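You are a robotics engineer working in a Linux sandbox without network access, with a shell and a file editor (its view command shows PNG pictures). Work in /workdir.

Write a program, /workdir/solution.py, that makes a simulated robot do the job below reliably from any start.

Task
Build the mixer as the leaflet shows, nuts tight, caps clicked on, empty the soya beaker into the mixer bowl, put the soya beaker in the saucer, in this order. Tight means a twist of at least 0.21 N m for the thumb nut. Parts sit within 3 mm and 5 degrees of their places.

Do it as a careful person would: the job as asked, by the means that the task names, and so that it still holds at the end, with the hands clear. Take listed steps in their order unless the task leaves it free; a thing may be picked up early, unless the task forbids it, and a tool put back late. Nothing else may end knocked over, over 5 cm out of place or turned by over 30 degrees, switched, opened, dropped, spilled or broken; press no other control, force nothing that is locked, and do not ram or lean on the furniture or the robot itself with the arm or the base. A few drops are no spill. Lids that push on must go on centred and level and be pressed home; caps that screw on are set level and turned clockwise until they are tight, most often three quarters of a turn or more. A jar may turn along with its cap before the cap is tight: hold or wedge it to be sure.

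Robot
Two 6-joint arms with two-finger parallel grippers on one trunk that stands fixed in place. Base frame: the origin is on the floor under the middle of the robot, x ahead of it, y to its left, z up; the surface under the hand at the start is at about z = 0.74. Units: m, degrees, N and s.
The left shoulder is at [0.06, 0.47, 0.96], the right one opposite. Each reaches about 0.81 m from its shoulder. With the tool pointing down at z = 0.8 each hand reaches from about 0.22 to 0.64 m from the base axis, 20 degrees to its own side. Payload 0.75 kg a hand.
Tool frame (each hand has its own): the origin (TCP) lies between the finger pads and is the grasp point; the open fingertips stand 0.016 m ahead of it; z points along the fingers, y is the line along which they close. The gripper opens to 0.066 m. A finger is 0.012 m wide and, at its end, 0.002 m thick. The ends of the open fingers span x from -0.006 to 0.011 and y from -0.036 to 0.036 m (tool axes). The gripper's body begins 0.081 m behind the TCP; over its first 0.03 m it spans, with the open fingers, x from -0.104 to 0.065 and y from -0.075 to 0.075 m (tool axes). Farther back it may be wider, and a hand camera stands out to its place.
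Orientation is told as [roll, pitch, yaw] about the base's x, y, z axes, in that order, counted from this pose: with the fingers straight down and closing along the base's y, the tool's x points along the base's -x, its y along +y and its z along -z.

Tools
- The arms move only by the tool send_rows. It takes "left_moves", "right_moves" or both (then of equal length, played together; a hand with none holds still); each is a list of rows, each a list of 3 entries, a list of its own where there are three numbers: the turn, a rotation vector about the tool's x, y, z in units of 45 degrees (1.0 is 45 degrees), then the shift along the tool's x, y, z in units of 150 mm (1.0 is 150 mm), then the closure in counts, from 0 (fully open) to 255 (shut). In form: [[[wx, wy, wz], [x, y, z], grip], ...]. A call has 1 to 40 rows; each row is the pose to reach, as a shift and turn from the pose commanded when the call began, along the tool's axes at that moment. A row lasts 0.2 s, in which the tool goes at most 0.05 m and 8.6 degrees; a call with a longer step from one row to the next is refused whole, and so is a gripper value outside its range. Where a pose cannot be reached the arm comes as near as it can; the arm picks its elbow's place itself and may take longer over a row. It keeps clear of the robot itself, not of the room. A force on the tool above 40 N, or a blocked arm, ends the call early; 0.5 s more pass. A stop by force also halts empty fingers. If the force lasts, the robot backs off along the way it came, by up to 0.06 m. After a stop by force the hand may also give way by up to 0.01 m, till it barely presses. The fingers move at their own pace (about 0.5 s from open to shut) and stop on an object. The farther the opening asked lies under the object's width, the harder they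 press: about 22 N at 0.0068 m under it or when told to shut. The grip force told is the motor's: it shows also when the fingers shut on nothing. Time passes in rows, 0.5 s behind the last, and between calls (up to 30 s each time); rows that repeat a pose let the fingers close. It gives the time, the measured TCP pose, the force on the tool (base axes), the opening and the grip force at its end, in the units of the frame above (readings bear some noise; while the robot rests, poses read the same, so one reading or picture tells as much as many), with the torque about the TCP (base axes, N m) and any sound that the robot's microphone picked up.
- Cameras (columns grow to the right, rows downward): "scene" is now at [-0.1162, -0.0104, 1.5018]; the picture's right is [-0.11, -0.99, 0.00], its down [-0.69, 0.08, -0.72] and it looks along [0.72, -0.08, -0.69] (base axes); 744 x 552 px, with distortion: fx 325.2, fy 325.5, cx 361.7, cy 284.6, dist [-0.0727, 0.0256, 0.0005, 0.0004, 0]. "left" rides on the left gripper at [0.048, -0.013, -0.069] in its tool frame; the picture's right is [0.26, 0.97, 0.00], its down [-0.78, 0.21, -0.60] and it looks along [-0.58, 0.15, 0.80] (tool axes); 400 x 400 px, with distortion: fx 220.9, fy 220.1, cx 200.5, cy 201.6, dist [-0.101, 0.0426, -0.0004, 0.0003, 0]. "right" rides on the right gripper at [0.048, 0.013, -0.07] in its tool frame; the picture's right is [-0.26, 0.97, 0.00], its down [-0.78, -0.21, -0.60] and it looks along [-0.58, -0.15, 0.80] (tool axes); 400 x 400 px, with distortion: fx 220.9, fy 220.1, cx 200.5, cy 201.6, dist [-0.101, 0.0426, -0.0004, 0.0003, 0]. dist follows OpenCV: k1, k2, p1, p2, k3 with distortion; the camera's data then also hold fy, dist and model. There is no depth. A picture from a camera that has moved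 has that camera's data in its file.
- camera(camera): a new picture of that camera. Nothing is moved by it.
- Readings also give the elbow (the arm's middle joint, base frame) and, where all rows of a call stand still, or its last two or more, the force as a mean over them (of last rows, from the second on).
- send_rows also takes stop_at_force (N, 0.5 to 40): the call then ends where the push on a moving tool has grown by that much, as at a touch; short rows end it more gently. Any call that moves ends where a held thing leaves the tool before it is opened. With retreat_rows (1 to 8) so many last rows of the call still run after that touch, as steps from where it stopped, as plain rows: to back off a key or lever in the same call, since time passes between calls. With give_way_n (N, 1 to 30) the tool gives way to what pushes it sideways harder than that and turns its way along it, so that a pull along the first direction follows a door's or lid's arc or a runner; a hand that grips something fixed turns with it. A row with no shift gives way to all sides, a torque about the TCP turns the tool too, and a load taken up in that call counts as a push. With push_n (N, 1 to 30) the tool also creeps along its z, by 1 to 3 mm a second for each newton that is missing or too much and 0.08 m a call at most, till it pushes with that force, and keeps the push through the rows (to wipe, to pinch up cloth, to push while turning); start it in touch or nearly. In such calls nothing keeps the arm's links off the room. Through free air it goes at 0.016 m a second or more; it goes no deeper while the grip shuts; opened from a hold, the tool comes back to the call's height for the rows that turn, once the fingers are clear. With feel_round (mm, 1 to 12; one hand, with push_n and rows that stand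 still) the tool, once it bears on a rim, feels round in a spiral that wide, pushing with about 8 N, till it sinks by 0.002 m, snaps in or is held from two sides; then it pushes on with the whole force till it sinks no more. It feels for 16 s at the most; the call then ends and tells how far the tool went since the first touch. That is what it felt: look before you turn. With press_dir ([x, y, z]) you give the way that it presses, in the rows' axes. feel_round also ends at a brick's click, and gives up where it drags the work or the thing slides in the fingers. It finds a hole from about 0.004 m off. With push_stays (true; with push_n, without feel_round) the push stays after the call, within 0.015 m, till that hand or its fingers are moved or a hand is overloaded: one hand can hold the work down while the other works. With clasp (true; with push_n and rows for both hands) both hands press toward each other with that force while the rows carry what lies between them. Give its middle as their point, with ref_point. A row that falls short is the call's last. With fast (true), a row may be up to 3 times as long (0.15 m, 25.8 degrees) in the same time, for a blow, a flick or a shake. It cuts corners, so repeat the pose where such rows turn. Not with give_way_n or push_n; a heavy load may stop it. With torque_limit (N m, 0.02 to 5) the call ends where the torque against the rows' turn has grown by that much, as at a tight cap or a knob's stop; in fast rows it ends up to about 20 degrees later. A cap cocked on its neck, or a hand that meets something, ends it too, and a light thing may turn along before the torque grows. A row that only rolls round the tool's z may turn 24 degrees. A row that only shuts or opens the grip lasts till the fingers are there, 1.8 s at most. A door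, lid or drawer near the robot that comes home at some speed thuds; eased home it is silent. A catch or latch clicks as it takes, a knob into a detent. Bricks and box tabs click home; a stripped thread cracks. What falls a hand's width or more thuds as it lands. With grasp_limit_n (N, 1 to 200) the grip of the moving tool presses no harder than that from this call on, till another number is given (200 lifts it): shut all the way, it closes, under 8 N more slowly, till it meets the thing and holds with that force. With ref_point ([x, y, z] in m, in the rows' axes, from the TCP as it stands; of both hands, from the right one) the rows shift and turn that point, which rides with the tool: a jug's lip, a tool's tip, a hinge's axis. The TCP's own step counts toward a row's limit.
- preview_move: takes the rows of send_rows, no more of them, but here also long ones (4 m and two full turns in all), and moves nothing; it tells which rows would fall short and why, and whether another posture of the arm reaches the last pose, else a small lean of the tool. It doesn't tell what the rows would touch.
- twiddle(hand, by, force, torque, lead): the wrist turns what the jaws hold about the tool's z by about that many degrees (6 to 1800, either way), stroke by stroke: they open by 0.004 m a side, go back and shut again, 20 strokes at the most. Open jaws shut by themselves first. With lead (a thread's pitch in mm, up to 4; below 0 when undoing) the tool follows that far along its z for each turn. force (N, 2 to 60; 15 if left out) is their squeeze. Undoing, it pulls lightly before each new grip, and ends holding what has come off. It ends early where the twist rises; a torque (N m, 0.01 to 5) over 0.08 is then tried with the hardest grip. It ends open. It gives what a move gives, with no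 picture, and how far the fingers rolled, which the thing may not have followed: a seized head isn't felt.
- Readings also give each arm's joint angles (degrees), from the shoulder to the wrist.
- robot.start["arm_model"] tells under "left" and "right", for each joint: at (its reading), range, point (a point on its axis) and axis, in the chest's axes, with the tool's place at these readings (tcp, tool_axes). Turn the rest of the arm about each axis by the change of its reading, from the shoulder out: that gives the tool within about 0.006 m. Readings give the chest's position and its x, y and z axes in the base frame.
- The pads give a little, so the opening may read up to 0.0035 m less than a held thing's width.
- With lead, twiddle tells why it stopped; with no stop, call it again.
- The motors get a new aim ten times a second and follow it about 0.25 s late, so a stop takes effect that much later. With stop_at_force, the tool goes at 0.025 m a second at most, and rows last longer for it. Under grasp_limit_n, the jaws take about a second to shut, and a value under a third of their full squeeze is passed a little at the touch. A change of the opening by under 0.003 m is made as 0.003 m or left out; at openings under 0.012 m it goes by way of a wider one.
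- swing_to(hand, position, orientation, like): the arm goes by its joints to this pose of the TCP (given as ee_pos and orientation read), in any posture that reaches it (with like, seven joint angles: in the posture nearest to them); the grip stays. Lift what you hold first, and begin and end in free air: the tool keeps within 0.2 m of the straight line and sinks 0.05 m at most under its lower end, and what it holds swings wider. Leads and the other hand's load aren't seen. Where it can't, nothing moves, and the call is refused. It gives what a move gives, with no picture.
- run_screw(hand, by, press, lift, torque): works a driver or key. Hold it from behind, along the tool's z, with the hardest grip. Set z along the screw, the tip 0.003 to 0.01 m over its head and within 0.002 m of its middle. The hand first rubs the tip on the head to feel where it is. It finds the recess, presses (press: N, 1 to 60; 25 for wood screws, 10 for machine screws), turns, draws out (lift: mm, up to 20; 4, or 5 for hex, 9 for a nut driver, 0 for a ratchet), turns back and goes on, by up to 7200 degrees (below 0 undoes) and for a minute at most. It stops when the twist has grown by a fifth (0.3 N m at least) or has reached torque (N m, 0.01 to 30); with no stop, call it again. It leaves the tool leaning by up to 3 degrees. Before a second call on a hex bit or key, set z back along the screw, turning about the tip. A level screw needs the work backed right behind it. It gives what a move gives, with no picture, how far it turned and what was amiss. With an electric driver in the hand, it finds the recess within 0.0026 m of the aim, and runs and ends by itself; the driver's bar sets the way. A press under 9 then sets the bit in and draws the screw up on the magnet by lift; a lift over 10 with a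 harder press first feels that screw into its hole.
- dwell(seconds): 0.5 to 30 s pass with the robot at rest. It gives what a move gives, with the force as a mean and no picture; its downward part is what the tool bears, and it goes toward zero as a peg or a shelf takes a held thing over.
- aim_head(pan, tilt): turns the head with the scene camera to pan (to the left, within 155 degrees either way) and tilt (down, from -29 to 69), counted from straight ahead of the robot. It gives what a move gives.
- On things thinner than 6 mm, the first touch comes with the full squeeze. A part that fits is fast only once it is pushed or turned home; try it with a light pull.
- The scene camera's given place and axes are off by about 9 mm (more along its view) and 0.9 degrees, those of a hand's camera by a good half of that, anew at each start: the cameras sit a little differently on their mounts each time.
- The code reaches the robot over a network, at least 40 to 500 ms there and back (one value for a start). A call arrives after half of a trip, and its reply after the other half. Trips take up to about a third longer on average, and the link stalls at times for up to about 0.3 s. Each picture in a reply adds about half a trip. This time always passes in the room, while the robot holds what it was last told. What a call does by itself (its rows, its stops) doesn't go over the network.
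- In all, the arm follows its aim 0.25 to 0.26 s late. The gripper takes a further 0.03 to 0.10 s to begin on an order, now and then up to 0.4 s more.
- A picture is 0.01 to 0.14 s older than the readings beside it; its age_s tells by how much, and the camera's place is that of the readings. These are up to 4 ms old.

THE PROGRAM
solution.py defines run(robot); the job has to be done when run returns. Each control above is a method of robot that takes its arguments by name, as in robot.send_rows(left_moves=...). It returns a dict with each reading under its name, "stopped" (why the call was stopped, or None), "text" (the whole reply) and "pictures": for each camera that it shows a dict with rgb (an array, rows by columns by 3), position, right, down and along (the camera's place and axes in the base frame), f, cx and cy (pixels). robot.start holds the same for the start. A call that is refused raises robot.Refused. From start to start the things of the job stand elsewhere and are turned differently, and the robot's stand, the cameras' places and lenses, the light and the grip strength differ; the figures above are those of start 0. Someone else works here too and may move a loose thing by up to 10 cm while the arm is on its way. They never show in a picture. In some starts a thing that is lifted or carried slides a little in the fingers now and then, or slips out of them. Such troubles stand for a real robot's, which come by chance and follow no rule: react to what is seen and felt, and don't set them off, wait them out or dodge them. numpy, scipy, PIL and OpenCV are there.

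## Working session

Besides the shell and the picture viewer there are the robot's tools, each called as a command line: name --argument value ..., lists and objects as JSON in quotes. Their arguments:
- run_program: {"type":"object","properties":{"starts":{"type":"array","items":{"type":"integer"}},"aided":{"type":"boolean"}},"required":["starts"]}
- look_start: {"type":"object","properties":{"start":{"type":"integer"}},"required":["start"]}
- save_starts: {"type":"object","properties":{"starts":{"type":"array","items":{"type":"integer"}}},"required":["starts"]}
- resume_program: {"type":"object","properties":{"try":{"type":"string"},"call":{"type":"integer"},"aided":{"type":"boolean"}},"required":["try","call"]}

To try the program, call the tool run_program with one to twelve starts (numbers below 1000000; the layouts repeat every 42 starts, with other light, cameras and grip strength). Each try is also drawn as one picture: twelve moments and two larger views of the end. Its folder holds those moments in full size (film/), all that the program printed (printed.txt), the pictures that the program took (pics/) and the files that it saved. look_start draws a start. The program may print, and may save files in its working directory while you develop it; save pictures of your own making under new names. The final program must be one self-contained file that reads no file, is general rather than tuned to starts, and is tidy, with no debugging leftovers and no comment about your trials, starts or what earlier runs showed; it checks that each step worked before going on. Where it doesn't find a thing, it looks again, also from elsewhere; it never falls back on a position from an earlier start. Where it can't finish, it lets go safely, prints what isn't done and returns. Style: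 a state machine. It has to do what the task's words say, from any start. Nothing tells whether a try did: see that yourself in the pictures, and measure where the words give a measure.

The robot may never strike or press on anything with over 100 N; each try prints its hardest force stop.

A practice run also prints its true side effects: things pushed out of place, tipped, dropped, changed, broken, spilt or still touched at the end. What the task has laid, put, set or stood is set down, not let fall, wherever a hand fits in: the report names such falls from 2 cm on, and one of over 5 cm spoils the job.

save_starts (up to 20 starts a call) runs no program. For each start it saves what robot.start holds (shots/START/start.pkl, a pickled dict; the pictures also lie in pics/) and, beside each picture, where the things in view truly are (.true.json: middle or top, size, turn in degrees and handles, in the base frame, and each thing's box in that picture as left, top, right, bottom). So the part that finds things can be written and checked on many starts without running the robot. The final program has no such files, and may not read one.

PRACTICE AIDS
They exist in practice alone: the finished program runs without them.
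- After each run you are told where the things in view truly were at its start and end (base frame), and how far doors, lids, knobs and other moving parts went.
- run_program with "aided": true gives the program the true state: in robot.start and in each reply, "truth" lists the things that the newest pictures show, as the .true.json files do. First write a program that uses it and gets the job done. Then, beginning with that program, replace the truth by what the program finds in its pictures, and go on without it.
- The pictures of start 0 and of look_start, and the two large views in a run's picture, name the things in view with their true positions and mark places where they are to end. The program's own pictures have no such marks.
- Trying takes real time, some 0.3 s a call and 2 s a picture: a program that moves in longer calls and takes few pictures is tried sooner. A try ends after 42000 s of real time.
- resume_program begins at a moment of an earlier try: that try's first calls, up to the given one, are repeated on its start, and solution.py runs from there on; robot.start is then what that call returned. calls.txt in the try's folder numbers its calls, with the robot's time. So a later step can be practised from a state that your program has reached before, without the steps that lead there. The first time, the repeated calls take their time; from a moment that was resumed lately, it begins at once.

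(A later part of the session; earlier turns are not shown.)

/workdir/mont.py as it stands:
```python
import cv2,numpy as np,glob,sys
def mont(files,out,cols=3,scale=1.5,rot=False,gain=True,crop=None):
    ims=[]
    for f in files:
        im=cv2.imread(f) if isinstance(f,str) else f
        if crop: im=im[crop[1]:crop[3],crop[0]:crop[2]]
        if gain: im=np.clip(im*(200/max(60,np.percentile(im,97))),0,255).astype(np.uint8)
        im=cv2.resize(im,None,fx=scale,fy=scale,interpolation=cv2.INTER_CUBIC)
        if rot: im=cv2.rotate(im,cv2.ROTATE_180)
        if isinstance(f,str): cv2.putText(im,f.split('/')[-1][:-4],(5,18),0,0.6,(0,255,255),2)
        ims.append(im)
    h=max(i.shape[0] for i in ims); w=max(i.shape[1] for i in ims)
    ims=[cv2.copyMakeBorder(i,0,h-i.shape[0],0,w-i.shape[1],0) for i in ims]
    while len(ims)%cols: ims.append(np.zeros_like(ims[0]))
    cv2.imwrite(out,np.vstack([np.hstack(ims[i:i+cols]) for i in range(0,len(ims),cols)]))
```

```bash
cd /workdir && cat src/j_carry.py src/k_seat.py dev/aid.py dev/x6.py dev/y.py dev/build.py
```

```text
# ---------------------------------------------------------------------------
# Carrying: choosing a grasp that suits both ends of the way, picking up, setting down
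# ---------------------------------------------------------------------------

Plan = namedtuple("Plan", "cost hand grasp pinch opening back target")
LIFT = 0.035


def plan_carry(hands, thing, start, targets, rise, leans=None, finesse=1.0):
    """The best way to take the thing from start to one of the targets, coming down from rise above it."""
    world, targets, options = thing.world, np.array(targets), []
    ways = [way for way in grasps(thing.kind, start) if leans is None or way[2] in leans]
    if not ways:
        return None
    G = np.array([way[0] for way in ways])
    at_start, at_end = start @ G, targets[None] @ G[:, None]
    for hand in hands:
        cost = (0.5 * hand.strain(at_start) + 0.1 * hand.strain(raised(at_start, LIFT)) +
                0.3 * hand.view_cost(at_start) + [(way[2] / 45) ** 2 * 0.3 for way in ways])[:, None]
        cost = cost + finesse * (0.5 * hand.strain(at_end) + 0.5 * hand.strain(raised(at_end, rise)) +
                                 hand.view_cost(at_end) + 2 * (1 + at_end[..., 2, 2]))
        cost += 0.05 * np.abs(hand.readings_for(at_end)[..., 5] - hand.readings_for(at_start)[:, None, 5])
        options += [(cost[i, j], hand, i, j) for i, j in zip(*np.nonzero(np.isfinite(cost)))]
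    options.sort(key=lambda option: option[0])
    around, entries, exits, best = world.obstacles(thing), {}, {}, None
    for cost, hand, i, j in options:
        if best and cost > best.cost or len(exits) > 600:
            break
        grasp, pinch, _ = ways[i]
        if (hand, i) not in entries:
            entries[hand, i] = hand.access(thing, at_start[i], pinch)
        if entries[hand, i]:
            key = hand, pinch.width, np.round(at_end[i, j], 2).tobytes()
            if key not in exits:
                shape = hand_shape(round(min(pinch.width + 8 * MM, hand.OPENING) / MM))
                poses = [raised(at_end[i, j], h) for h in (0, rise / 2, rise)] + [backed(at_end[i, j], 0.025)]
                exits[key] = min(around.clearance(shape, T) for T in poses)
            opening, back, least = entries[hand, i]
            cost += 0.3 * (soft(least, 6 * MM, 0) + soft(exits[key], 6 * MM, 0) + soft(opening - pinch.width, 0.02, 0))
            if exits[key] > 0.3 * MM and (not best or cost < best.cost):
                best = Plan(cost, hand, grasp, pinch, opening, back, targets[j])
    return best


def pick_up(thing, plan):
    hand, planned = plan.hand, thing.pose

    def goal(back):
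        return backed(thing.pose @ plan.grasp, back)

    def confirm():
        if not hand.look(thing, others=2) and not hand.look(thing, others=0):
            thing.known = False
            raise Setback("the %s is not where it was seen" % thing.name)
        if norm(thing.pose[:3, 3] - planned[:3, 3]) > 12 * MM:
            raise Setback("the %s lies elsewhere than planned for" % thing.name)

    hand.set_grip(plan.opening)
    hand.travel(goal(plan.back))
    confirm()
    hand.settle(goal(plan.back), across=2.5 * MM, along=8 * MM, lean=3 * DEG, tries=2)
    hand.move(goal(0.018))
    hand.check()
    confirm()
    hand.settle(goal(0.018), across=1.2 * MM, along=5 * MM, lean=1.5 * DEG, tries=3)
    hand.move(goal(0), 0.01)
    hand.settle(goal(0), across=1.2 * MM, along=1.0 * MM, lean=1.5 * DEG, tries=3)
    hand.check()
    hand.take(thing, plan.grasp, plan.pinch)
    hand.move(raised(hand.pose, LIFT), 0.012)
    hand.check()
    hand.look(thing, others=1)
# ---------------------------------------------------------------------------
# Fitting a held part onto a pin or into a hole
# ---------------------------------------------------------------------------

# Where a part belongs: its pose on a parent, the height over that pose at which it first has to
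# find its way in, and the height from which it comes down.
Seat = namedtuple("Seat", "parent local entry rise")

HOVER = 4 * MM
SEARCH = [np.zeros(3)] * 2 + [rot_z(a * DEG)[:, 0] * r * MM for r, turns in
                              ((1.2, (0, 180, 60, 240, 120, 300)), (0, (0,)), (2.3, range(30, 1100, 135)))
                              for a in turns]


class Fitting:
    """Brings the part in a hand down to its seat."""

    def __init__(self, hand, seat, plan):
        self.hand, self.seat, self.thing = hand, seat, hand.held
        self.local = inv(seat.parent.pose) @ plan.target
        self.tool_axes = (plan.target @ plan.grasp)[:3, :3]
        self.offset, self.rattles = np.zeros(3), 0

    @property
    def foot(self):
        return self.thing.local[:3, 3]

    @property
    def height(self):
        return (self.thing.pose - self.seat.parent.pose @ self.local)[2, 3]

    def goal(self, height):
        """The tool's pose that holds the part upright at a height over its seat."""
        seated = self.seat.parent.pose @ self.local
        R = seated[:3, :3] if self.thing.kind.period else self.tool_axes @ self.thing.local[:3, :3]
        return pose(rot_between(R[:, 2], UP) @ R, seated[:3, 3] + self.offset + UP * height) @ inv(self.thing.local)

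    def look(self):
        return self.hand.look(self.seat.parent, self.thing, others=2)

    def approach(self):
        hand, seat = self.hand, self.seat
        hand.travel(self.goal(seat.rise + 0.02))
        self.look()
        hand.move(self.goal(seat.rise + 0.006))
        hand.check()
        self.look()
        if seat.rise > seat.entry + MM:
            hand.settle(self.goal(seat.rise + HOVER), self.foot, across=1.2 * MM, tries=3)
            hand.move(self.goal(seat.entry + HOVER), 0.008, contact=True)
            hand.check()
            self.look()

    def find_way_in(self, entry, depth=7 * MM):
        """Pecks at the entry, on and then around where it is seen, until the part sinks in."""
        hand, middle = self.hand, self.offset
        for count, offset in enumerate(SEARCH):
            self.offset = middle + offset
            hand.settle(self.goal(entry), self.foot, across=0.7 * MM, along=2 * MM, tries=4, hover=HOVER)
            hand.dip(self.foot, self.height - entry + depth)
            hand.check()
            self.pecked(entry)
            if self.height < max(entry - 0.5 * depth, 1.5 * MM):
                self.offset = middle + offset / 2
                return True
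            hand.dip(self.foot, -HOVER)
            if count % 2 == 0:
                self.look()
        return False

    def pecked(self, entry):
        pass

    def sink(self):
        """Goes on down till the part is home or something stops it."""
        hand = self.hand
        while self.height > 8 * MM:
            aim = max(self.height - 20 * MM, 2 * MM)
            hand.move(self.goal(aim), 0.008, contact=True)
            hand.check()
            if self.height > aim + 4 * MM:
                break
        for push in (5 * MM, 10 * MM):
            hand.dip(self.foot, min(max(self.height, 0), 5 * MM) + push)
            hand.check()
            if self.height < 2 * MM:
                break
        hand.relax()

    def rattle(self, reach, turn, bearing=6 * MM):
        """Bears lightly on the part and sways it to and fro through the middle of its play."""
        hand, path = self.hand, []
        goal = self.goal(self.height - bearing)
        foot = apply(goal, self.foot)
        for k in range(25):
            sway = rot_z(k * 10 * DEG + self.rattles)[:, 0] * reach * np.sin(k * np.pi / 3)
            R = rot_z(turn * np.sin(k * np.pi / 4))
            path.append(hand.readings_for(pose(R, foot - R @ foot + sway) @ goal))
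        self.rattles += 1
        hand.follow(path, contact=True)
        hand.check()

    def lower(self):
        """Works the part down past every ledge on its way. True if it gets home."""
        if not self.find_way_in(self.seat.entry):
            return False
        for _ in range(8):
            self.sink()
            if self.height < 2.5 * MM:
                return True
            self.rattle(6 * MM, 2.5 * DEG * bool(self.thing.kind.period))
        return False
import pickle,os,io,time,sys
np.set_printoptions(precision=2,suppress=True,linewidth=170)
NAMES={'mixer stand':'stand','mixer bowl':'bowl','mixer paddle':'paddle','mixer bridge':'bridge','long sleeve':'sleeve','shaft bush':'bush','mixer crank':'crank','thumb nut':'nut','shaft cap':'shaft cap','crank cap':'crank cap','soya beaker':'beaker','saucer':'saucer','peg board':'board'}
class Spy:
    """counts calls, logs pictures"""
    def __init__(self,robot): self.r=robot; self.start=robot.start; self.Refused=robot.Refused; self.n=0; self.t=0; self.last=None
    def __getattr__(self,name):
        f=getattr(self.r,name)
        def g(**k):
            self.n+=1; r=f(**k); self.t=r.get('t',self.t)
            if name!='camera': self.last=r
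            else: self.truth=r.get('truth')
            if r.get('stopped'): print('   !! stopped',r['stopped'])
            return r
        return g
def save(spy,name,obj):
    class P(pickle.Pickler):
        def persistent_id(s,o):
            if o is spy: return 'robot'
            if isinstance(o,Picture): return 'pic'
            if isinstance(o,type) and globals().get(o.__name__) is o and o.__module__==Spy.__module__: return 'c:'+o.__name__
    with open(f'ck_{name}.pkl','wb') as f: P(f).dump((spy.n,obj))
    print(f'## checkpoint {name} call {spy.n} t {spy.t:.0f}')
def load(spy,path):
    class U(pickle.Unpickler):
        def persistent_load(s,i): return spy if i=='robot' else None if i=='pic' else globals()[i[2:]]
    spy.n,obj=U(open(path,'rb')).load(); return obj
def truth(spy): return [t for t in spy.camera(camera='scene')['truth'] if 'centre' in t and t['name'] in NAMES]
def true_pose(t,cap_turn=-np.pi/2):
    k=KINDS[NAMES[t['name']]]; R=rot_z(t['yaw']*DEG)
    if t['tilt']>60: R=rot_z(t['yaw']*DEG+cap_turn)@rot_y(t['tilt']*DEG)
    return resting_pose(k.shape,R,np.array(t['centre'][:2]),t['foot_top_z'][0])
def aided_init(spy,W):
    for t in truth(spy):
        th=[x for x in W.all(NAMES[t['name']]) if not x.known][0]
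        th.reset(W.estimator,true_pose(t),variances([1.5,1.5,.2],[.05,.05,1])); th.known=True
def report(spy,*names):
    TR=truth(spy); S=true_pose([t for t in TR if t['name']=='mixer stand'][0])
    for t in TR:
        if NAMES[t['name']] in names: print('   TRUE',t['name'],apply(inv(S),t['centre'])[:2]*1e3,'z',(np.array(t['foot_top_z'])-.74)*1e3,'tilt',t['tilt'],'yaw',round(wrap(t['yaw']-heading(S[:,0])/DEG,360)))
def show(hand,name,*things):
    pic=hand.picture; z=2
    im=np.clip(pic.level*np.array([200,180,150])*0.9,0,255).astype(np.uint8)[:,:,::-1]; im=cv2.resize(np.ascontiguousarray(im),None,fx=z,fy=z,interpolation=cv2.INTER_CUBIC)
    cam=pic.camera.pose_for(pic)
    for t in things or [t for t in hand.world.things if t.known]:
        c=Contour(pic,t.shape,inv(cam)@t.pose,blockers_for(t,hand.world.things,cam))
        for u,v in np.round((c.pixels+.5)*z-.5).astype(int): im[v:v+2,u:u+2]=(255,0,255)
    cv2.imwrite(name+'.png',im)
def inhand(th): 
    T=th.local; sd=np.sqrt(np.diag(th.estimator.P[th.index,th.index])); return f'in hand p {T[:3,3]*1e3} axis {T[:3,2]*57.3} sd {sd[:3]*1e3} {sd[3:]/DEG}'
# ---- log of fits
FITLOG=[]; PICLOG={}
_Picture_init=Picture.__init__
def _pinit(self,data):
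    _Picture_init(self,data); self.key=int(data['rgb'].astype(np.int64).sum())
Picture.__init__=_pinit
_Fit_init=Fit.__init__
SHAPE_NAMES={id(k.shape):n for n,k in KINDS.items()}
def _finit(self,picture,shape,prior,spread,blockers=(),seed=0):
    _Fit_init(self,picture,shape,prior,spread,blockers,seed)
    if id(shape) not in SHAPE_NAMES: return
    if picture.key not in PICLOG: PICLOG[picture.key]=dict(n=len(PICLOG),tc=picture.rgb[9,9]/np.maximum(picture.level[9,9],1e-9),cv=np.packbits(picture.covered),cam=picture.camera.pose_for(picture),side=picture.camera.name)
    FITLOG.append(dict(key=picture.key,name=SHAPE_NAMES[id(shape)],prior=prior,spread=spread,bl=[(SHAPE_NAMES[id(s)],T,m) for s,T,m in blockers if id(s) in SHAPE_NAMES],pose=self.pose,sup=self.support,lik=self.likeness,len=self.length,sur=self.surprise,seed=seed))
    Fit.last=self
Fit.__init__=_finit
def dump_log(): pickle.dump((FITLOG,PICLOG),open('fits.pkl','wb'))
def guarded(f):
    def run(robot):
        try: f(robot)
        except Exception:
            import traceback; print(''.join(traceback.format_exc().splitlines(True)[-7:]))
        finally: dump_log()
    return run
SERVO=[]
_follow=Arm.follow
def follow(self,path,rest=3,contact=False,**o):
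    e=dict(side=self.side,q0=self.q.copy(),path=np.array(path),held=self.held and self.held.name,contact=contact,opt=o,learnt=self.learnt.copy())
    r=_follow(self,path,rest,contact,**o)
    e.update(q1=self.q.copy(),c1=self.command.copy(),stopped=self.stopped,t=r['t'],f=self.force,tq=r[self.side+'_ft_torque']); SERVO.append(e); return r
Arm.follow=follow
def dump_log(): pickle.dump((FITLOG,PICLOG),open('fits.pkl','wb')); pickle.dump(SERVO,open('servo.pkl','wb'))
def refind(spy,W):
    TR=truth(spy)
    for th in W.things:
        if not th.known and th.name!='leaflet':
            c=[t for t in TR if NAMES[t['name']]==th.name]
            c.sort(key=lambda t:-min([norm(o.middle-t['centre']) for o in W.all(th.name) if o.known]+[9]))
            if c: th.reset(W.estimator,true_pose(c[0]),variances([1.5,1.5,.2],[.05,.05,1])); th.known=True; print('refound',th.name)
LOOKLOG=[]
_look=Hand.look
def look(self,*w,**k):
    r=_look(self,*w,**k)
    LOOKLOG.append(dict(key=self.picture.key,n=self.robot.n,side=self.side,q=self.q.copy(),held=self.held and self.held.name,wanted=[t.name for t in w],ok=r,truth=self.robot.truth,est=[(t.name,t.pose) for t in self.world.things if t.known]))
    return r
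Hand.look=look
def dump_log(): pickle.dump((FITLOG,PICLOG),open('fits.pkl','wb')); pickle.dump(SERVO,open('servo.pkl','wb')); pickle.dump(LOOKLOG,open('looks.pkl','wb'))
def rel(th,parent,local):
    T,A=relative(th,parent); return f'rel {(T[:3,3]-local[:3,3])*1e3} lean {T[:2,2]/DEG} yaw {heading(T[:,0])/DEG:.1f}'
def pecked(self,entry):
    S=self.seat.parent.pose@self.local; print(f'   peck {entry*1e3:.0f} off {self.offset[:2]*1e3} at {(self.thing.pose-S)[:2,3]*1e3} sank {(entry-self.height)*1e3:.1f}')
Fitting.pecked=pecked
_rattle=Fitting.rattle
def rattle(self,*a,**k):
    h=self.height; _rattle(self,*a,**k); S=self.seat.parent.pose@self.local; print(f'   rattle {h*1e3:.1f} -> {self.height*1e3:.1f} at {(self.thing.pose-S)[:2,3]*1e3} call {self.hand.robot.n}')
Fitting.rattle=rattle
at=lambda x,z:pose(p=[x*MM,0,z*MM])
def seat_once(spy,W,hands,th,seat,tag,stop=False,**kw):
    parent=seat.parent
    plan=plan_carry(hands,th,th.pose,th.kind.alike(parent.pose@seat.local),seat.rise+.02,**kw)
    h=plan.hand; print(tag,'plan',h.side,round(plan.cost,2),'q1',np.round(h.solve(plan.target@plan.grasp)/DEG),'lean',round(angle_between(plan.grasp[:3,2],-UP)/DEG))
    pick_up(th,plan); print(' gap',h.gap,inhand(th)[:62]); show(h,tag+'_0')
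    F=Fitting(h,seat,plan); F.approach(); print(' over',rel(th,parent,F.local),inhand(th)[:62]); show(h,tag+'_1')
    if stop: return F
    return finish(spy,F,tag,plan.pinch.width)
def finish(spy,F,tag,width):
    h,th,parent=F.hand,F.thing,F.seat.parent
    if not F.lower(): raise RuntimeError('not in')
    print(' bottom',rel(th,parent,F.local),inhand(th)[:62]); show(h,tag+'_2')
    h.release(min(.066,width+.012)); th.attach(parent); th.loosen(variances(1,1))
    h.move(backed(h.pose,.035)); print(' look',h.look(th,parent),rel(th,parent,F.local)); show(h,tag+'_3'); report(spy,th.name)
    return F
def seat_try(spy,W,hands,th,seat,*a,**k):
    for _ in range(3):
        try: return seat_once(spy,W,hands,th,seat,*a,**k)
        except Setback as e:
            print('SETBACK',e); h=hands[0]
            if h.held: raise
            h.set_grip(.04); h.move(backed(h.pose,.04)); h.travel(h.home); refind(spy,W)
def begin(robot):
    spy=Spy(robot); W=World(); L,R=Hand(spy,W,'left'),Hand(spy,W,'right')
    for h in(L,R): h.wake()
    aided_init(spy,W)
    for h in(L,R):
        for p,a in(([.4,-.3*h.sign,1.0],0.5),([.4,-.18*h.sign,.98],1.2)):
            h.travel(pose(rot_z(a*h.sign)@TOOL_DOWN,p)); h.look(others=6)
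        h.travel(h.home)
    save(spy,'init',(W,L,R)); return spy,W,L,R
KP=np.array([130,180,180,35,35,7.4])
def extra(r): return {k:v for k,v in r.items() if not k.startswith(('left','right','chest','head')) and k not in('t','text','truth','pictures','stopped')}
def press(h,th,height):
    best=None
    for yaw in range(0,360,20):
        for lean in(0,-8,8,-15,15):
            T=th.pose@pose(p=[0,0,height]); T=pose(rot_z(yaw*DEG)@rot_y(lean*DEG)@TOOL_DOWN,T[:3,3])@pose(p=[-.004,0,-.016])
            c=h.strain(T)+h.strain(raised(T,.02))+h.view_cost(T)+(lean/10)**2
            if best is None or c<best[0]: best=c,T
    G=inv(pose(p=th.pose[:3,3]))@best[1]; tip=np.array([.004,0,.016]); goal=lambda z:raised(pose(p=th.pose[:3,3])@G,z)
    print(' press plan',best[0],h.solve(best[1])/DEG)
    h.set_grip(.005); h.travel(goal(.02)); h.look(th); h.move(goal(.006)); h.look(th); h.settle(goal(0),tip,hover=.004); h.dip(tip,.008); h.relax()
    q0=h.q.copy(); p0=apply(h.pose,tip); print(' touch',(p0-goal(0)[:3,3]-goal(0)[:3,:3]@tip)*1e3)
    for f in range(4,33,4):
        c=h.q-h.play(h.q)[0]-h.levers(tip)[2]*f/KP+np.array([0,.5,.3,0,0,0])*DEG; c0=h.command
        r=h.send([(c0+c)/2,c,c,c])
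        print(f'   press {f} moved {(apply(h.pose,tip)-p0)*1e3} F {h.force}',extra(r))
        if 'click' in r['text'] or h.stopped or norm((apply(h.pose,tip)-p0)[:2])>.006: break
    c=h.q-h.play(h.q)[0]; c0=h.command; h.send([c0+(c-c0)*k/4 for k in(1,2,3,4,4)]); print(f'   eased {(apply(h.pose,tip)-p0)*1e3}')
    h.move(raised(h.pose,.025))
@guarded
def run(robot):
    spy=Spy(robot); W,L,R,F=load(spy,'/workdir/runs/039_start1/ck_snug.pkl'); S=W['stand']; W.right_edge=-.675
    R.set_grip(.04); R.move(backed(R.pose,.04)); P=W['paddle']
    seat_try(spy,W,[R],W['crank'],Seat(P,at(0,106),.027,.027),'crank'); save(spy,'crank',(W,L,R))
    for nm,seat,ht in(('shaft cap',Seat(P,at(0,122),.011,.011),.016),('crank cap',Seat(W['crank'],at(70,12),.022,.022),.038)):
        F=seat_try(spy,W,[R],W[nm],seat,nm[0]+'cap',stop=True)
        print(F.find_way_in(seat.entry)); F.sink(); print(F.height); report(spy,nm)
        R.release(.035); F.thing.attach(seat.parent); R.move(backed(R.pose,.035)); R.look(F.thing,seat.parent); show(R,nm[0]+'cap_3'); report(spy,nm); save(spy,nm[0]+'capon',(W,L,R))
        press(R,F.thing,ht); report(spy,nm,'crank','paddle')
    save(spy,'built',(W,L,R))
import sys,glob
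parts=[open(f).read().rstrip('\n')+'\n\n\n' for f in sorted(glob.glob('/workdir/src/*.py'))]
parts+=[open(f).read().rstrip('\n')+'\n\n\n' for f in sys.argv[1:]]
open('/workdir/solution.py','w').write(''.join(parts).rstrip('\n')+'\n')
```

```bash
cd /workdir && cat src/a_geom.py src/b_shape.py src/e_estimator.py
```

```text
import functools
import itertools
from collections import namedtuple

import cv2
import numpy as np
from scipy.spatial import ConvexHull
from scipy.spatial.transform import Rotation

# ---------------------------------------------------------------------------
# Geometry
# ---------------------------------------------------------------------------

MM = 1e-3
DEG = np.pi / 180
TABLE_Z = 0.74
UP = np.array([0.0, 0.0, 1.0])
TOOL_DOWN = np.diag([-1.0, 1.0, -1.0])


def unit(v):
    v = np.asarray(v, float)
    return v / np.maximum(np.linalg.norm(v, axis=-1, keepdims=True), 1e-12)


def norm(v):
    return float(np.linalg.norm(v))


def wrap(angle, period=2 * np.pi):
    return (angle + period / 2) % period - period / 2


def cross(a, b):
    a, b = np.asarray(a), np.asarray(b)
    return a[..., [1, 2, 0]] * b[..., [2, 0, 1]] - a[..., [2, 0, 1]] * b[..., [1, 2, 0]]


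def skew(v):
    return np.array([[0, -v[2], v[1]], [v[2], 0, -v[0]], [-v[1], v[0], 0]])


def rot_x(a):
    c, s = np.cos(a), np.sin(a)
    return np.array([[1, 0, 0], [0, c, -s], [0, s, c]])


def rot_y(a):
    c, s = np.cos(a), np.sin(a)
    return np.array([[c, 0, s], [0, 1, 0], [-s, 0, c]])


def rot_z(a):
    c, s = np.cos(a), np.sin(a)
    return np.array([[c, -s, 0], [s, c, 0], [0, 0, 1]])


def rot_exp(w):
    return cv2.Rodrigues(np.asarray(w, float))[0]


def rot_log(R):
    return Rotation.from_matrix(R).as_rotvec()


def rot_between(a, b):
    """The smallest rotation that takes direction a to direction b."""
    a, b = unit(a), unit(b)
    return rot_exp(unit(cross(a, b)) * np.arctan2(norm(cross(a, b)), a @ b))


def angle_between(a, b):
    return float(np.arccos(np.clip(unit(a) @ unit(b), -1, 1)))


def heading(v):
    return float(np.arctan2(v[1], v[0]))


def pose(R=None, p=(0, 0, 0)):
    T = np.eye(4)
    if R is not None:
        T[:3, :3] = R
    T[:3, 3] = p
    return T


def inv(T):
    return pose(T[:3, :3].T, -T[:3, :3].T @ T[:3, 3])


def apply(T, points):
    return np.asarray(points) @ T[:3, :3].T + T[:3, 3]


def nudged(T, d):
    """T shifted by d[:3] and turned by d[3:] about its own origin, in its parent's axes."""
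    return pose(rot_exp(d[3:]) @ T[:3, :3], T[:3, 3] + d[:3])


def pose_gap(A, B):
    """The nudge that takes B to A."""
    return np.r_[A[:3, 3] - B[:3, 3], rot_log(A[:3, :3] @ B[:3, :3].T)]


def twist_map(R, origin):
    """Maps a nudge about origin, told in the axes R, to a twist about the base origin."""
    A = np.zeros((6, 6))
    A[:3, :3] = A[3:, 3:] = R
    A[:3, 3:] = skew(origin) @ R
    return A


# ---------------------------------------------------------------------------
# Shapes: unions of convex solids, with the edges that a camera can see
# ---------------------------------------------------------------------------

class Shape:
    """A rigid shape, built in millimetres from convex polyhedra and turned pieces."""

    def __init__(self, step=1.0):
        self.step = step
        self.pieces = []
        self.markings = []
        self.cones = []
        self.solids = []
        self.corners = []
        self.faces = []

    def _edge(self, points, tangent, n1, n2, material, bevel, crease):
        count = len(points)
        spacing = norm(points[1] - points[0]) if count > 1 else self.step
        self.pieces.append(np.column_stack(
            [points * MM] + [np.broadcast_to(v, (count, 3)) for v in (tangent, n1, n2)] +
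            [np.full(count, v) for v in (spacing * MM, bevel * MM, MATERIALS.index(material),
                                         crease, len(self.pieces))]))

    def _solid(self, points, hollow=False):
        hull = ConvexHull(points * MM)
        self.faces += list(hull.points[hull.simplices[(hull.equations[:, 2] < 0.99) | (not hollow)]])
        planes = hull.equations[np.unique(np.round(hull.equations, 5) + 0.0, axis=0, return_index=True)[1]]
        self.solids.append((planes[np.argsort(-planes[:, 2])], hollow))
        self.corners.append(points * MM)

    def hull(self, points, material, bevel=0.0, creases=False):
        points = np.array(points, float)
        self._solid(points)
        hull = ConvexHull(points)
        for i, (face, neighbours) in enumerate(zip(hull.simplices, hull.neighbors)):
            for k, j in enumerate(neighbours):
                n1, n2 = hull.equations[i, :3], hull.equations[j, :3]
                if material and j > i and n1 @ n2 < 0.995:
                    a, b = points[np.delete(face, k)]
                    count = max(2, int(norm(b - a) / self.step))
                    along = (np.arange(count) + 0.5)[:, None] / count
                    self._edge(a + along * (b - a), unit(b - a), n1, n2, material, bevel, creases)
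        return self

    def box(self, x, y, z, material, **style):
        return self.hull([(a, b, c) for a in x for b in y for c in z], material, **style)

    def turned(self, profile, material, x=0.0, bevel=0.0, creases=(), solid=True, hollow=False):
        """profile: (radius, z) points from the underside outwards, up and inwards again."""
        profile = np.array(profile, float)
        centre = np.array([x, 0.0, 0.0])
        sides = unit(np.diff(profile, axis=0)[:, ::-1] * [1, -1])
        for k in range(1, len(profile) - 1):
            r, z = profile[k]
            count = max(24, int(2 * np.pi * r / self.step))
            a = np.arange(count) * 2 * np.pi / count
            out = np.column_stack([np.cos(a), np.sin(a), 0 * a])
            n1, n2 = (out * s[0] + UP * s[1] for s in sides[k - 1:k + 1])
            self._edge(centre + out * r + UP * z, cross(UP, out), n1, n2, material, bevel, k in creases)
            if not solid:
                self.markings.append(len(self.pieces) - 1)
        for (low, high), side in zip(zip(profile, profile[1:]), sides):
            if side[0] > 0.3:
                self.cones.append((centre * MM, low * MM, high * MM, side, MATERIALS.index(material)))
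        if solid:
            a = np.arange(16) * np.pi / 8
            self._solid(np.vstack([centre + np.column_stack([r * np.cos(a), r * np.sin(a), z + 0 * a])
                                   for r, z in profile if r > 0]), hollow)
        return self

    def disc(self, radius, low, high, material, chamfer=(0, 0), **style):
        """An upright cylinder; chamfer is how much narrower its top is, and from how far down."""
        top = [(radius, high - chamfer[1]), (radius - chamfer[0], high)] if chamfer[0] else [(radius, high)]
        return self.turned([(0, low), (radius, low)] + top + [(0, high)], material, **style)

    def hole(self, radius, z, material, facing=1, x=0.0):
        """Marks the mouth of a round hole in a face that looks up (1) or down (-1)."""
        profile = [(radius + 3, z), (radius, z), (radius, z - 3 * facing)][::facing]
        return self.turned(profile, material, x=x, creases=(1,), solid=False)

    def square_hole(self, half, z, material):
        along = np.linspace(-0.8, 0.8, 10) * half
        for R in map(rot_z, np.arange(4) * np.pi / 2):
            points = np.column_stack([0 * along + half, along, 0 * along + z]) @ R.T
            self._edge(points, R[:, 1], UP, -R[:, 0], material, 0, True)
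            self.markings.append(len(self.pieces) - 1)
        return self

    def finish(self):
        """Drops the edge samples that lie in the joints between solids."""
        edges = np.vstack(self.pieces)
        keep = np.ones(len(edges), bool)
        for sign in (1, -1):
            probe = edges[:, :3] + sign * 0.4 * MM * (edges[:, 6:9] - edges[:, 9:12])
            for planes, hollow in self.solids:
                if not hollow:
                    keep &= (probe @ planes[:, :3].T + planes[:, 3]).max(1) > -0.1 * MM
        self.edges = edges[keep | np.isin(edges[:, 16], self.markings)]
        self.corners = np.vstack(self.corners)
        self.centre = (self.corners.min(0) + self.corners.max(0)) / 2
        self.radius = np.linalg.norm(self.corners - self.centre, axis=1).max()
        self.planes = np.vstack([planes for planes, _ in self.solids])
        self.first_planes = np.cumsum([0] + [len(planes) for planes, _ in self.solids[:-1]])
        return self

    def cloud(self):
        """Points all over the surface."""
        spacing = np.clip(self.radius / 18, 2.5 * MM, 12 * MM)
        points = []
        for a, b, c in self.faces:
            count = int(max(norm(a - b), norm(b - c), norm(c - a)) / spacing * 1.5) + 1
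            u, v = np.mgrid[0:count + 1, 0:count + 1].reshape(2, -1, 1) / count
            points.append((a + u * (b - a) + v * (c - a))[(u + v)[:, 0] < 1.001])
        points = np.vstack([self.corners] + points)
        return points[np.unique(np.round(points / spacing / [1, 1, 0.7]), axis=0, return_index=True)[1]]

    def distance(self, points, most):
        """A lower bound of how near the points (in its own frame) come, up to most."""
        near = ((points > self.corners.min(0) - most) & (points < self.corners.max(0) + most)).all(1)
        if not near.any():
            return most
        beyond = points[near] @ self.planes[:, :3].T + self.planes[:, 3]
        return min(most, np.maximum.reduceat(beyond, self.first_planes, axis=1).min())

    def outline(self, eye):
        """Edge samples that face the eye: point, tangent, outward, spacing, material, crease, id."""
        E = self.edges
        view = unit(eye - E[:, :3])
        f1, f2 = (view * E[:, 6:9]).sum(1), (view * E[:, 9:12]).sum(1)
        rim = f1 * f2 < 0
        crease = (np.minimum(f1, f2) > 0.2) & (E[:, 15] > 0)
        E, view, crease = E[rim | crease], view[rim | crease], crease[rim | crease]
        middle = E[:, 6:9] + E[:, 9:12]
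        out = unit(cross(E[:, 3:6], view))
        out *= np.sign((out * middle).sum(1, keepdims=True))
        inset = middle / (1.05 + (E[:, 6:9] * E[:, 9:12]).sum(1, keepdims=True))
        points = E[:, :3] + E[:, 13:14] * (np.where(crease[:, None], unit(middle), out) - inset)
        rows = [np.column_stack([points, E[:, 3:6], out, E[:, 12], E[:, 14], crease, E[:, 16]])]
        for k, (centre, low, high, side, material) in enumerate(self.cones):
            d = eye - centre
            cosine = (side @ low - side[1] * d[2]) / (side[0] * max(np.hypot(d[0], d[1]), 1e-6))
            if abs(cosine) < 0.99:
                count = max(1, int(norm(high - low) / (self.step * MM)))
                r, z = (low + (np.arange(count) + 0.5)[:, None] / count * (high - low)).T
                for a in heading(d) + np.arccos(cosine) * np.array([1, -1]):
                    radial = np.array([np.cos(a), np.sin(a), 0])
                    fixed = np.r_[UP * side[0] - radial * side[1], radial * side[0] + UP * side[1],
                                  norm(high - low) / count, material, 0, -1 - k]
                    rows.append(np.column_stack([centre + np.outer(r, radial) + np.outer(z, UP),
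                                                 np.tile(fixed, (count, 1))]))
        return np.vstack(rows)

    def hides(self, eye, points, margin):
        """Which points the shape, grown by margin, hides from the eye (all in its own frame)."""
        hidden = np.zeros(len(points), bool)
        ray = points - eye
        t = np.clip(ray @ (self.centre - eye) / (ray * ray).sum(1), 0, 1)
        near = np.linalg.norm(eye + t[:, None] * ray - self.centre, axis=1) < self.radius + abs(margin)
        if not near.any():
            return hidden
        for planes, hollow in self.solids:
            start = planes[:, :3] @ eye + planes[:, 3] - margin
            rate = ray[near] @ planes[:, :3].T
            t = -start / np.where(np.abs(rate) < 1e-12, 1e-12, rate)
            entry = np.where(rate < 0, t, -np.inf)
            leave = np.where(rate >= 0, t, np.inf).min(1)
            hit = np.maximum(entry.max(1), 0) < np.minimum(leave, 1)
            if hollow:
                hit &= ~((leave > 1) & ((entry.argmax(1) == 0) | (entry.max(1) < 0)))
            hidden[near] |= hit
        return hidden
# ---------------------------------------------------------------------------
# One Kalman filter over the arms' errors, the cameras' mounts and the things' poses
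# ---------------------------------------------------------------------------

def variances(shift_mm, turn_deg):
    return np.diag(np.r_[np.broadcast_to(shift_mm, 3) * MM, np.broadcast_to(turn_deg, 3) * DEG] ** 2)


class Estimator:
    """Also stands for the base frame, the root of all frames."""

    def __init__(self):
        self.P = np.zeros((0, 0))
        self.members = []
        self.pose = np.eye(4)

    def enrol(self, member, covariance):
        index = slice(len(self.P), len(self.P) + len(covariance))
        self.P = np.pad(self.P, (0, len(covariance)))
        self.P[index, index] = covariance
        self.members.append(member)
        return index

    def locate(self):
        return np.eye(4), np.zeros((6, len(self.P)))

    def spread(self, A):
        return A @ self.P @ A.T

    def correct(self, A, information, pull):
        PA = self.P @ A.T
        gain = PA @ np.linalg.inv(np.eye(len(A)) + information @ A @ PA)
        self.P -= gain @ information @ PA.T
        self.P = (self.P + self.P.T) / 2
        step = gain @ pull
        for member in self.members:
            member.shift(step[member.index])

    def replace(self, index, A):
        """Redefines the states at index as A times the present states."""
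        F = np.eye(len(self.P))
        F[index] = A
        self.P = F @ self.P @ F.T


class Frame:
    """An estimated pose that rides on a parent: the base, a hand or another thing."""

    def __init__(self, estimator, parent, local, covariance):
        self.estimator, self.parent, self.local = estimator, parent, local
        self.index = estimator.enrol(self, covariance)

    def shift(self, step):
        self.local = nudged(self.local, step)

    def locate(self):
        """The pose in the base frame, and its twist for each state of the filter."""
        outer, J = self.parent.locate()
        T = outer @ self.local
        J[:, self.index] += twist_map(outer[:3, :3], T[:3, 3])
        return T, J

    @property
    def pose(self):
        return self.parent.pose @ self.local

    def attach(self, parent):
        self.local, A = relative(self, parent)
        self.estimator.replace(self.index, A)
        self.parent = parent

    def loosen(self, covariance):
        self.estimator.P[self.index, self.index] += covariance

    def reset(self, parent, local, covariance):
        self.parent, self.local = parent, local
        self.estimator.replace(self.index, 0)
        self.loosen(covariance)


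def relative(frame, viewer):
    """The pose of frame in viewer's frame, and its nudge for each state of the filter."""
    (T, J), (outer, Jo) = frame.locate(), viewer.locate()
    return inv(outer) @ T, np.linalg.solve(twist_map(outer[:3, :3], T[:3, 3]), J - Jo)
```

```bash
cd /workdir && cat src/c_picture.py dev/lib.py dev/lay.py; ls shots/0 shots/0/pics
```

```text
# ---------------------------------------------------------------------------
# Pictures: colours, edges, and fitting a shape to them
# ---------------------------------------------------------------------------

def soft(x, low, high):
    return np.clip((x - low) / (high - low), 0, 1)


# How much a pixel looks like a material, from its redness, yellowness and lightness
# (logarithms, counted from the colour of the table).
LOOKS = {
    "green": lambda red, yellow, light: soft(red, -0.15, -0.55),
    "black": lambda red, yellow, light: soft(light, -0.5, -1.1) * soft(np.abs(red + 0.15), 0.45, 0.25),
    "brass": lambda red, yellow, light: soft(yellow, 0.2, 0.6) * soft(red, 0.55, 0.35),
    "red": lambda red, yellow, light: soft(red, 0.4, 0.9) * soft(yellow, 0.5, 0.2),
    "orange": lambda red, yellow, light: soft(red, 0.25, 0.6) * soft(yellow, 0.2, 0.6),
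    "blue": lambda red, yellow, light: soft(yellow, -0.4, -0.8),
    "wood": lambda red, yellow, light: soft(red, 0.08, 0.3),
    "white": lambda red, yellow, light: soft(yellow, -0.05, -0.2) * soft(light, -0.7, -0.3) * soft(red, -0.4, -0.25),
    "steel": lambda red, yellow, light: soft(yellow, -0.05, -0.25) * soft(light, -1.2, -0.7) * soft(red, -0.4, -0.25),
}
MATERIALS = list(LOOKS)


def blur(image, sigma):
    return cv2.GaussianBlur(image, (0, 0), sigma)


def slopes(image):
    return (cv2.Sobel(image, cv2.CV_32F, dx, 1 - dx, scale=0.125) for dx in (1, 0))


def sample(image, pixels):
    pixels = pixels.astype(np.float32)
    return cv2.remap(image, pixels[..., 0], pixels[..., 1], cv2.INTER_LINEAR, borderMode=cv2.BORDER_REPLICATE)


class Picture:
    def __init__(self, data):
        self.rgb = blur(data["rgb"].astype(np.float32), 0.6)
        self.height, self.width = self.rgb.shape[:2]
        self.focal = np.array([data["f"], data.get("fy", data["f"])])
        self.middle = np.array([data["cx"], data["cy"]])
        self.dist = np.array(data.get("dist", np.zeros(5)), float)
        axes = np.column_stack([data["right"], data["down"], data["along"]])
        self.given_pose = pose(Rotation.from_matrix(axes).as_matrix(), data["position"])
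        self.covered = np.zeros((self.height, self.width), np.uint8)
        self.cache = {}

    def balance(self, table_colour):
        """Tells colours relative to the table's, which cancels the light and the colour cast."""
        self.level = self.rgb / table_colour.astype(np.float32)
        r, g, b = cv2.split(np.log(self.level + 0.04))
        self.tones = r - g, g - b, (r + g + b) / 3

    def project(self, points):
        xy = points[..., :2] / np.maximum(points[..., 2:], 1e-3)
        r2 = np.minimum((xy * xy).sum(-1, keepdims=True), 3.0)
        k1, k2, p1, p2, k3 = self.dist
        gain = 1 + r2 * (k1 + r2 * (k2 + r2 * k3)) + 2 * np.clip(xy, -2, 2) @ [[p2], [p1]]
        return (xy * gain + r2 * [p2, p1]) * self.focal + self.middle

    def rays(self, pixels):
        K = np.array([[self.focal[0], 0, self.middle[0]], [0, self.focal[1], self.middle[1]], [0, 0, 1]])
        xy = cv2.undistortPoints(np.asarray(pixels, float).reshape(-1, 1, 2), K, self.dist)[:, 0]
        return np.column_stack([xy, np.ones(len(xy))])

    def shows(self, pixels, border=3):
        u, v = pixels[..., 0], pixels[..., 1]
        inside = (u > border) & (u < self.width - border) & (v > border) & (v < self.height - border)
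        return inside & (self.covered[np.where(inside, v, 0).astype(int), np.where(inside, u, 0).astype(int)] == 0)

    def looks(self, material):
        if material not in self.cache:
            self.cache[material] = LOOKS[MATERIALS[material]](*self.tones).astype(np.float32)
        return self.cache[material]

    def edge_field(self, material, scale):
        """Per pixel: the material's step (two channels) and the edges' doubled direction (two)."""
        if "grain" not in self.cache:
            gx, gy = slopes(self.level)
            xx, xy, yy = ((a * b).mean(2) for a, b in ((gx, gx), (gx, gy), (gy, gy)))
            total = xx + yy + (0.012 + 0.03 * self.level.mean(2)) ** 2
            self.cache["grain"] = np.dstack([xx - yy, 2 * xy]) * ((self.covered == 0) / total)[..., None]
        if (material, scale) not in self.cache:
            step = np.dstack(list(slopes(self.looks(material)))) * (self.covered == 0)[..., None]
            field = np.dstack([-step * 2.5 * np.hypot(scale, 1.0), self.cache["grain"] * np.hypot(scale / 1.6, 1.0)])
            self.cache[material, scale] = blur(field.astype(np.float32), scale)
        return self.cache[material, scale]


class Contour:
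    """The visible edges of a shape at pose T in the camera's frame, as they fall in a picture."""

    def __init__(self, picture, shape, T, blockers=(), most=220):
        eye = inv(T)[:3, 3]
        rows = shape.outline(eye)
        points = apply(T, rows[:, :3])
        pixels = picture.project(points)
        run = picture.project(points + rows[:, 3:6] @ T[:3, :3].T * 1e-4) - pixels
        length = np.linalg.norm(run, axis=1) * rows[:, 9] / 1e-4
        length *= (points[:, 2] > 0.02) & picture.shows(pixels)
        spacing = max(1.3, length.sum() / (1.6 * most))
        pick = np.flatnonzero(np.diff(np.r_[0.5, 0.5 + np.cumsum(length) / spacing].astype(int)))
        if len(pick):
            beside = rows[pick, :3] + rows[pick, 6:9] * 0.6 * MM
            hidden = shape.hides(eye, beside + unit(eye - beside) * MM, 0.0)
            for other, at, margin in blockers:
                back = inv(at)
                lifted = points[pick] - unit(points[pick]) * (3 * margin + MM)
                hidden |= other.hides(back[:3, 3], apply(back, lifted), margin)
            pick = pick[~hidden]
        rows, self.points, self.pixels = rows[pick], points[pick], pixels[pick]
        self.count = len(pick)
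        self.weight = np.maximum(length[pick], spacing)
        self.material, self.crease, self.edge = rows[:, 10].astype(int), rows[:, 11] > 0, rows[:, 12]
        pull = np.stack([picture.project(self.points + d * 1e-5) - self.pixels for d in np.eye(3)], 2) / 1e-5
        self.normal = unit(run[pick][:, ::-1] * [1, -1])
        outward = np.einsum("nij,nj->ni", pull, rows[:, 6:9] @ T[:3, :3].T)
        self.normal *= np.sign((self.normal * outward).sum(1, keepdims=True))
        self.motion = np.concatenate([pull, cross((self.points - T[:3, 3])[:, None], pull)], 2)
        self.jacobian = np.einsum("ni,nij->nj", self.normal, self.motion)


class Fit:
    """A shape's pose in a picture, with the information on it and how well the edges bear it out."""
    REACH = np.arange(-7, 7.1, 0.5)
    SCALES = (1.0, 2.0, 4.0, 8.0)
    FEWEST = 10

    def __init__(self, picture, shape, prior, spread, blockers=(), seed=0):
        self.picture, self.shape, self.blockers = picture, shape, blockers
        self.prior, self.stiffness = prior, np.linalg.inv(spread + 1e-12 * np.eye(6))
        self.pose, self.support, self.likeness, self.length, self.surprise = prior, 0.0, 0.0, 0.0, 0.0
        self.rng = np.random.default_rng(seed)
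        start = self.search(spread)
        if start is not None:
            self.refine(start)

    def contour(self, T, most=220):
        contour = Contour(self.picture, self.shape, T, self.blockers, most)
        return contour if contour.count >= self.FEWEST else None

    def search(self, spread):
        """A random search that narrows from the prior's spread down to about a pixel."""
        T, contour = self.prior, self.contour(self.prior, 90)
        if contour is None:
            return None
        moves = np.einsum("nia,nib->ab", contour.motion, contour.motion) / contour.count
        width = np.sqrt(np.trace(moves @ spread))
        size = np.sqrt(contour.pixels.var(0).sum())
        cloud, turn = spread * 1.7, 0
        while width > 1.0:
            scale = max(s for s in self.SCALES if s <= max(1.0, min(width / 2.5, size / 2.5)))
            count = int(np.clip(25 * (width / scale) ** 2, 350, 4000))
            tries = self.rng.standard_normal((count, 6)) @ np.linalg.cholesky(cloud + 1e-14 * np.eye(6)).T
            tries[0] = 0
            off = tries + pose_gap(T, self.prior)
            cost = 0.5 * ((off @ self.stiffness) * off).sum(1)
            T = nudged(T, tries[np.argmax(30 * self.scores(contour, tries, scale) - cost)])
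            width, turn = min(width * 0.6, 3 * scale), turn + 1
            cloud = np.linalg.inv(self.stiffness + 3 * moves / width ** 2)
            if turn % 2:
                contour, anchor = self.contour(T, 90), T
                if contour is None:
                    return None
            else:
                contour.pixels = contour.pixels + contour.motion @ pose_gap(T, anchor)
        return T

    def scores(self, contour, tries, scale):
        pixels = contour.pixels + (tries @ contour.motion.reshape(-1, 6).T).reshape(len(tries), -1, 2)
        nx, ny = contour.normal.T
        share = np.where(contour.crease, 0.0, 0.65)
        taste = np.column_stack([share * nx, share * ny, 0.5 * (nx * nx - ny * ny), nx * ny])
        answer = np.zeros(pixels.shape[:2])
        for material in np.unique(contour.material):
            these = contour.material == material
            field = sample(self.picture.edge_field(material, scale), pixels[:, these])
            answer[:, these] = np.einsum("tnc,nc->tn", field, taste[these])
        answer = np.where(self.picture.shows(pixels, 1), np.clip(answer, -0.2, 1.0), 0.15)
        return answer @ contour.weight / contour.weight.sum()

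    def profiles(self, contour):
        """Along each normal: the strength of an edge, and the material's look inside and outside it."""
        pixels = contour.pixels[:, None] + contour.normal[:, None] * self.REACH[:, None]
        colour = sample(self.picture.level, pixels)
        change = np.sqrt(((colour[:, 4:-2] - colour[:, 2:-4]) ** 2).mean(2))
        strength = change / (0.012 + 0.03 * colour[:, 3:-3].mean(2))
        look = np.zeros(pixels.shape[:2])
        for material in np.unique(contour.material):
            these = contour.material == material
            look[these] = sample(self.picture.looks(material), pixels[these])
        inner, outer = look[:, :-6], look[:, 6:]
        gate = np.where(contour.crease[:, None], 0.5, 0.25 + 0.75 * np.clip(inner - outer, 0, 1))
        shape = change * np.sqrt(gate)
        peak = (shape[:, 1:-1] >= shape[:, :-2]) & (shape[:, 1:-1] > shape[:, 2:])
        bend = np.minimum(shape[:, 2:] + shape[:, :-2] - 2 * shape[:, 1:-1], -1e-9)
        place = self.REACH[4:-4] + np.clip(0.25 * (shape[:, :-2] - shape[:, 2:]) / bend, -0.25, 0.25)
        trust = (soft(strength, 0.5, 2.0) * (0.6 + 0.4 * soft(strength, 2.0, 10.0)))[:, 1:-1] * peak
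        return place, trust, gate[:, 1:-1], inner[:, 1:-1]

    def refine(self, T):
        for windows in ((2.0, 1.4, 1.0), (1.0, 0.7, 0.7)):
            contour = self.contour(T)
            if contour is None:
                return
            place, trust, gate, inner = self.profiles(contour)
            J, rows = contour.jacobian, np.arange(contour.count)
            apart = np.linalg.norm(contour.pixels[:, None] - contour.pixels, axis=2)
            model_error = 0.12 * MM * self.picture.focal[0] / contour.points[:, 2].mean()
            shared = (0.2 ** 2 * (1 + contour.normal @ contour.normal.T) + (0.25 ** 2 + model_error ** 2) *
                      (contour.edge[:, None] == contour.edge) * np.exp(-apart / 25))
            step, off = np.zeros(6), pose_gap(T, self.prior)
            for window in windows:
                miss = place - (J @ step)[:, None]
                vote = trust * gate / (1 + (miss / (1.5 * window)) ** 2) ** 2
                best = vote.argmax(1)
                found, weight = place[rows, best], vote[rows, best]
                solved = np.linalg.solve(shared + np.diag((0.5 * window) ** 2 / (weight + 1e-6)), J)
                self.information, pull = J.T @ solved, solved.T @ found
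                step = np.linalg.solve(self.information + self.stiffness, pull - self.stiffness @ off)
            T = nudged(T, step)
        self.pose, self.pull = T, pull - self.information @ step
        miss = np.abs(place - (J @ step)[:, None])
        share = contour.weight / contour.weight.sum()
        self.support = share @ (soft(trust, 0.1, 0.5) * soft(miss, 1.6, 0.8)).max(1)
        self.likeness = share @ inner[rows, miss.argmin(1)]
        self.length = contour.weight.sum()
        self.surprise = float(np.sqrt((off + step) @ self.stiffness @ (off + step)))
        self.seen, self.found, self.votes = contour, found, weight
import glob,pickle,time,sys,os,json
os.environ.setdefault('OMP_NUM_THREADS','1'); os.environ.setdefault('OPENBLAS_NUM_THREADS','1')
for _f in sorted(glob.glob('/workdir/src/*.py')):
    exec(compile(open(_f).read(),_f,'exec'))
sys.path.insert(0,'/workdir')
from mont import mont
from plot import panel,grid
np.set_printoptions(precision=3,suppress=True,linewidth=190)
def canvas(pic,z=2):
    im=np.clip(pic.level*np.array([200,180,150])*0.9,0,255).astype(np.uint8)[:,:,::-1]
    return cv2.resize(np.ascontiguousarray(im),None,fx=z,fy=z,interpolation=cv2.INTER_CUBIC)
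def dots(im,px,col,z=2):
    for u,v in px:
        u=int(round((u+.5)*z-.5));v=int(round((v+.5)*z-.5))
        if 0<=u<im.shape[1]-1 and 0<=v<im.shape[0]-1: im[v:v+(2 if z>1.9 else 1),u:u+(2 if z>1.9 else 1)]=col
from scipy.spatial import cKDTree
def tool_read(r,side):
    return pose(Rotation.from_euler('xyz',r[side+'_orientation'],degrees=True).as_matrix()@TOOL_DOWN,r[side+'_ee_pos'])
def shape_jac(fit,shapes,h):
    """normal displacement (px) of the fit's samples per unit parameter"""
    c=fit.seen; T=fit.pose; back=inv(T); eye=back[:3,3]
    base=fit.shape.outline(eye); idx=cKDTree(base[:,:3]).query(apply(back,c.points))[1]
    key=lambda r: np.c_[r[:,:3],r[:,3:9]*2e-3*np.array([0,0,0,1,1,1])]
    B=base[idx]; p0=fit.picture.project(apply(T,B[:,:3])); cols=[]
    for s in shapes:
        R=s.outline(eye); d,j=cKDTree(key(R)).query(key(B))
        dp=R[j,:3]-B[:,:3]; dp-=B[:,3:6]*(dp*B[:,3:6]).sum(1,keepdims=True)
        cols.append(np.where(d<2.5e-3,((fit.picture.project(apply(T,B[:,:3]+dp))-p0)*c.normal).sum(1)/h,0))
    return np.array(cols).T
def resid(fit):
    """residual of samples at the final pose, weights"""
    c=fit.contour(fit.pose); place,trust,gate,inner=fit.profiles(c); vote=trust*gate/(1+(place/1.5)**2)**2
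    b=vote.argmax(1); r=np.arange(c.count); fit.seen=c
    return place[r,b],vote[r,b]
def table_colour(pic):
    px=pic.rgb.reshape(-1,3)[::7]+1; a=np.log(px[:,0]/px[:,1]); b=np.log(px[:,1]/px[:,2])
    return np.median(px[(px.mean(1)>60)&(a>-.1)&(a<.4)&(b>0.0)&(b<.6)],0)
import json,glob,numpy as np
NAMES={'mixer stand':'stand','mixer bowl':'bowl','mixer paddle':'paddle','mixer bridge':'bridge','long sleeve':'sleeve','shaft bush':'bush','mixer crank':'crank','thumb nut':'nut','shaft cap':'shaft cap','crank cap':'crank cap','soya beaker':'beaker','saucer':'saucer','peg board':'board'}
def layout(s):
    out=[]
    for f in sorted(glob.glob(f'/workdir/shots/{s}/**/*.true.json',recursive=True)):
        d=json.load(open(f)); d=d if isinstance(d,list) else [v for v in d.values() if isinstance(v,list)][0]
        for t in d:
            if 'centre' in t and not any(o['name']==t['name'] and o['centre']==t['centre'] for o in out): out.append(t)
    return out
if __name__=='__main__':
    for s in range(42):
        L=layout(s); g=lambda n:[t for t in L if t['name']==n][0] if any(t['name']==n for t in L) else dict(centre=[0,0],yaw=0)
        f=lambda n,y=1:'%3d,%4d'%tuple(np.array(g(n)['centre'][:2])*1e3)+(',%4d'%g(n)['yaw'] if y else '')
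        print('%2d'%s,len(L),'S',f('mixer stand'),'Br',f('mixer bridge'),'Bk',f('soya beaker',0),'Sa',f('saucer',0),'Bo',f('mixer bowl',0),'P',f('mixer paddle',0),'Bd',f('peg board'))
shots/0:
pics
start.pkl

shots/0/pics:
000_left.json
000_left.png
000_left.true.json
000_right.json
000_right.png
000_right.true.json
000_scene.json
000_scene.png
000_scene.true.json
```

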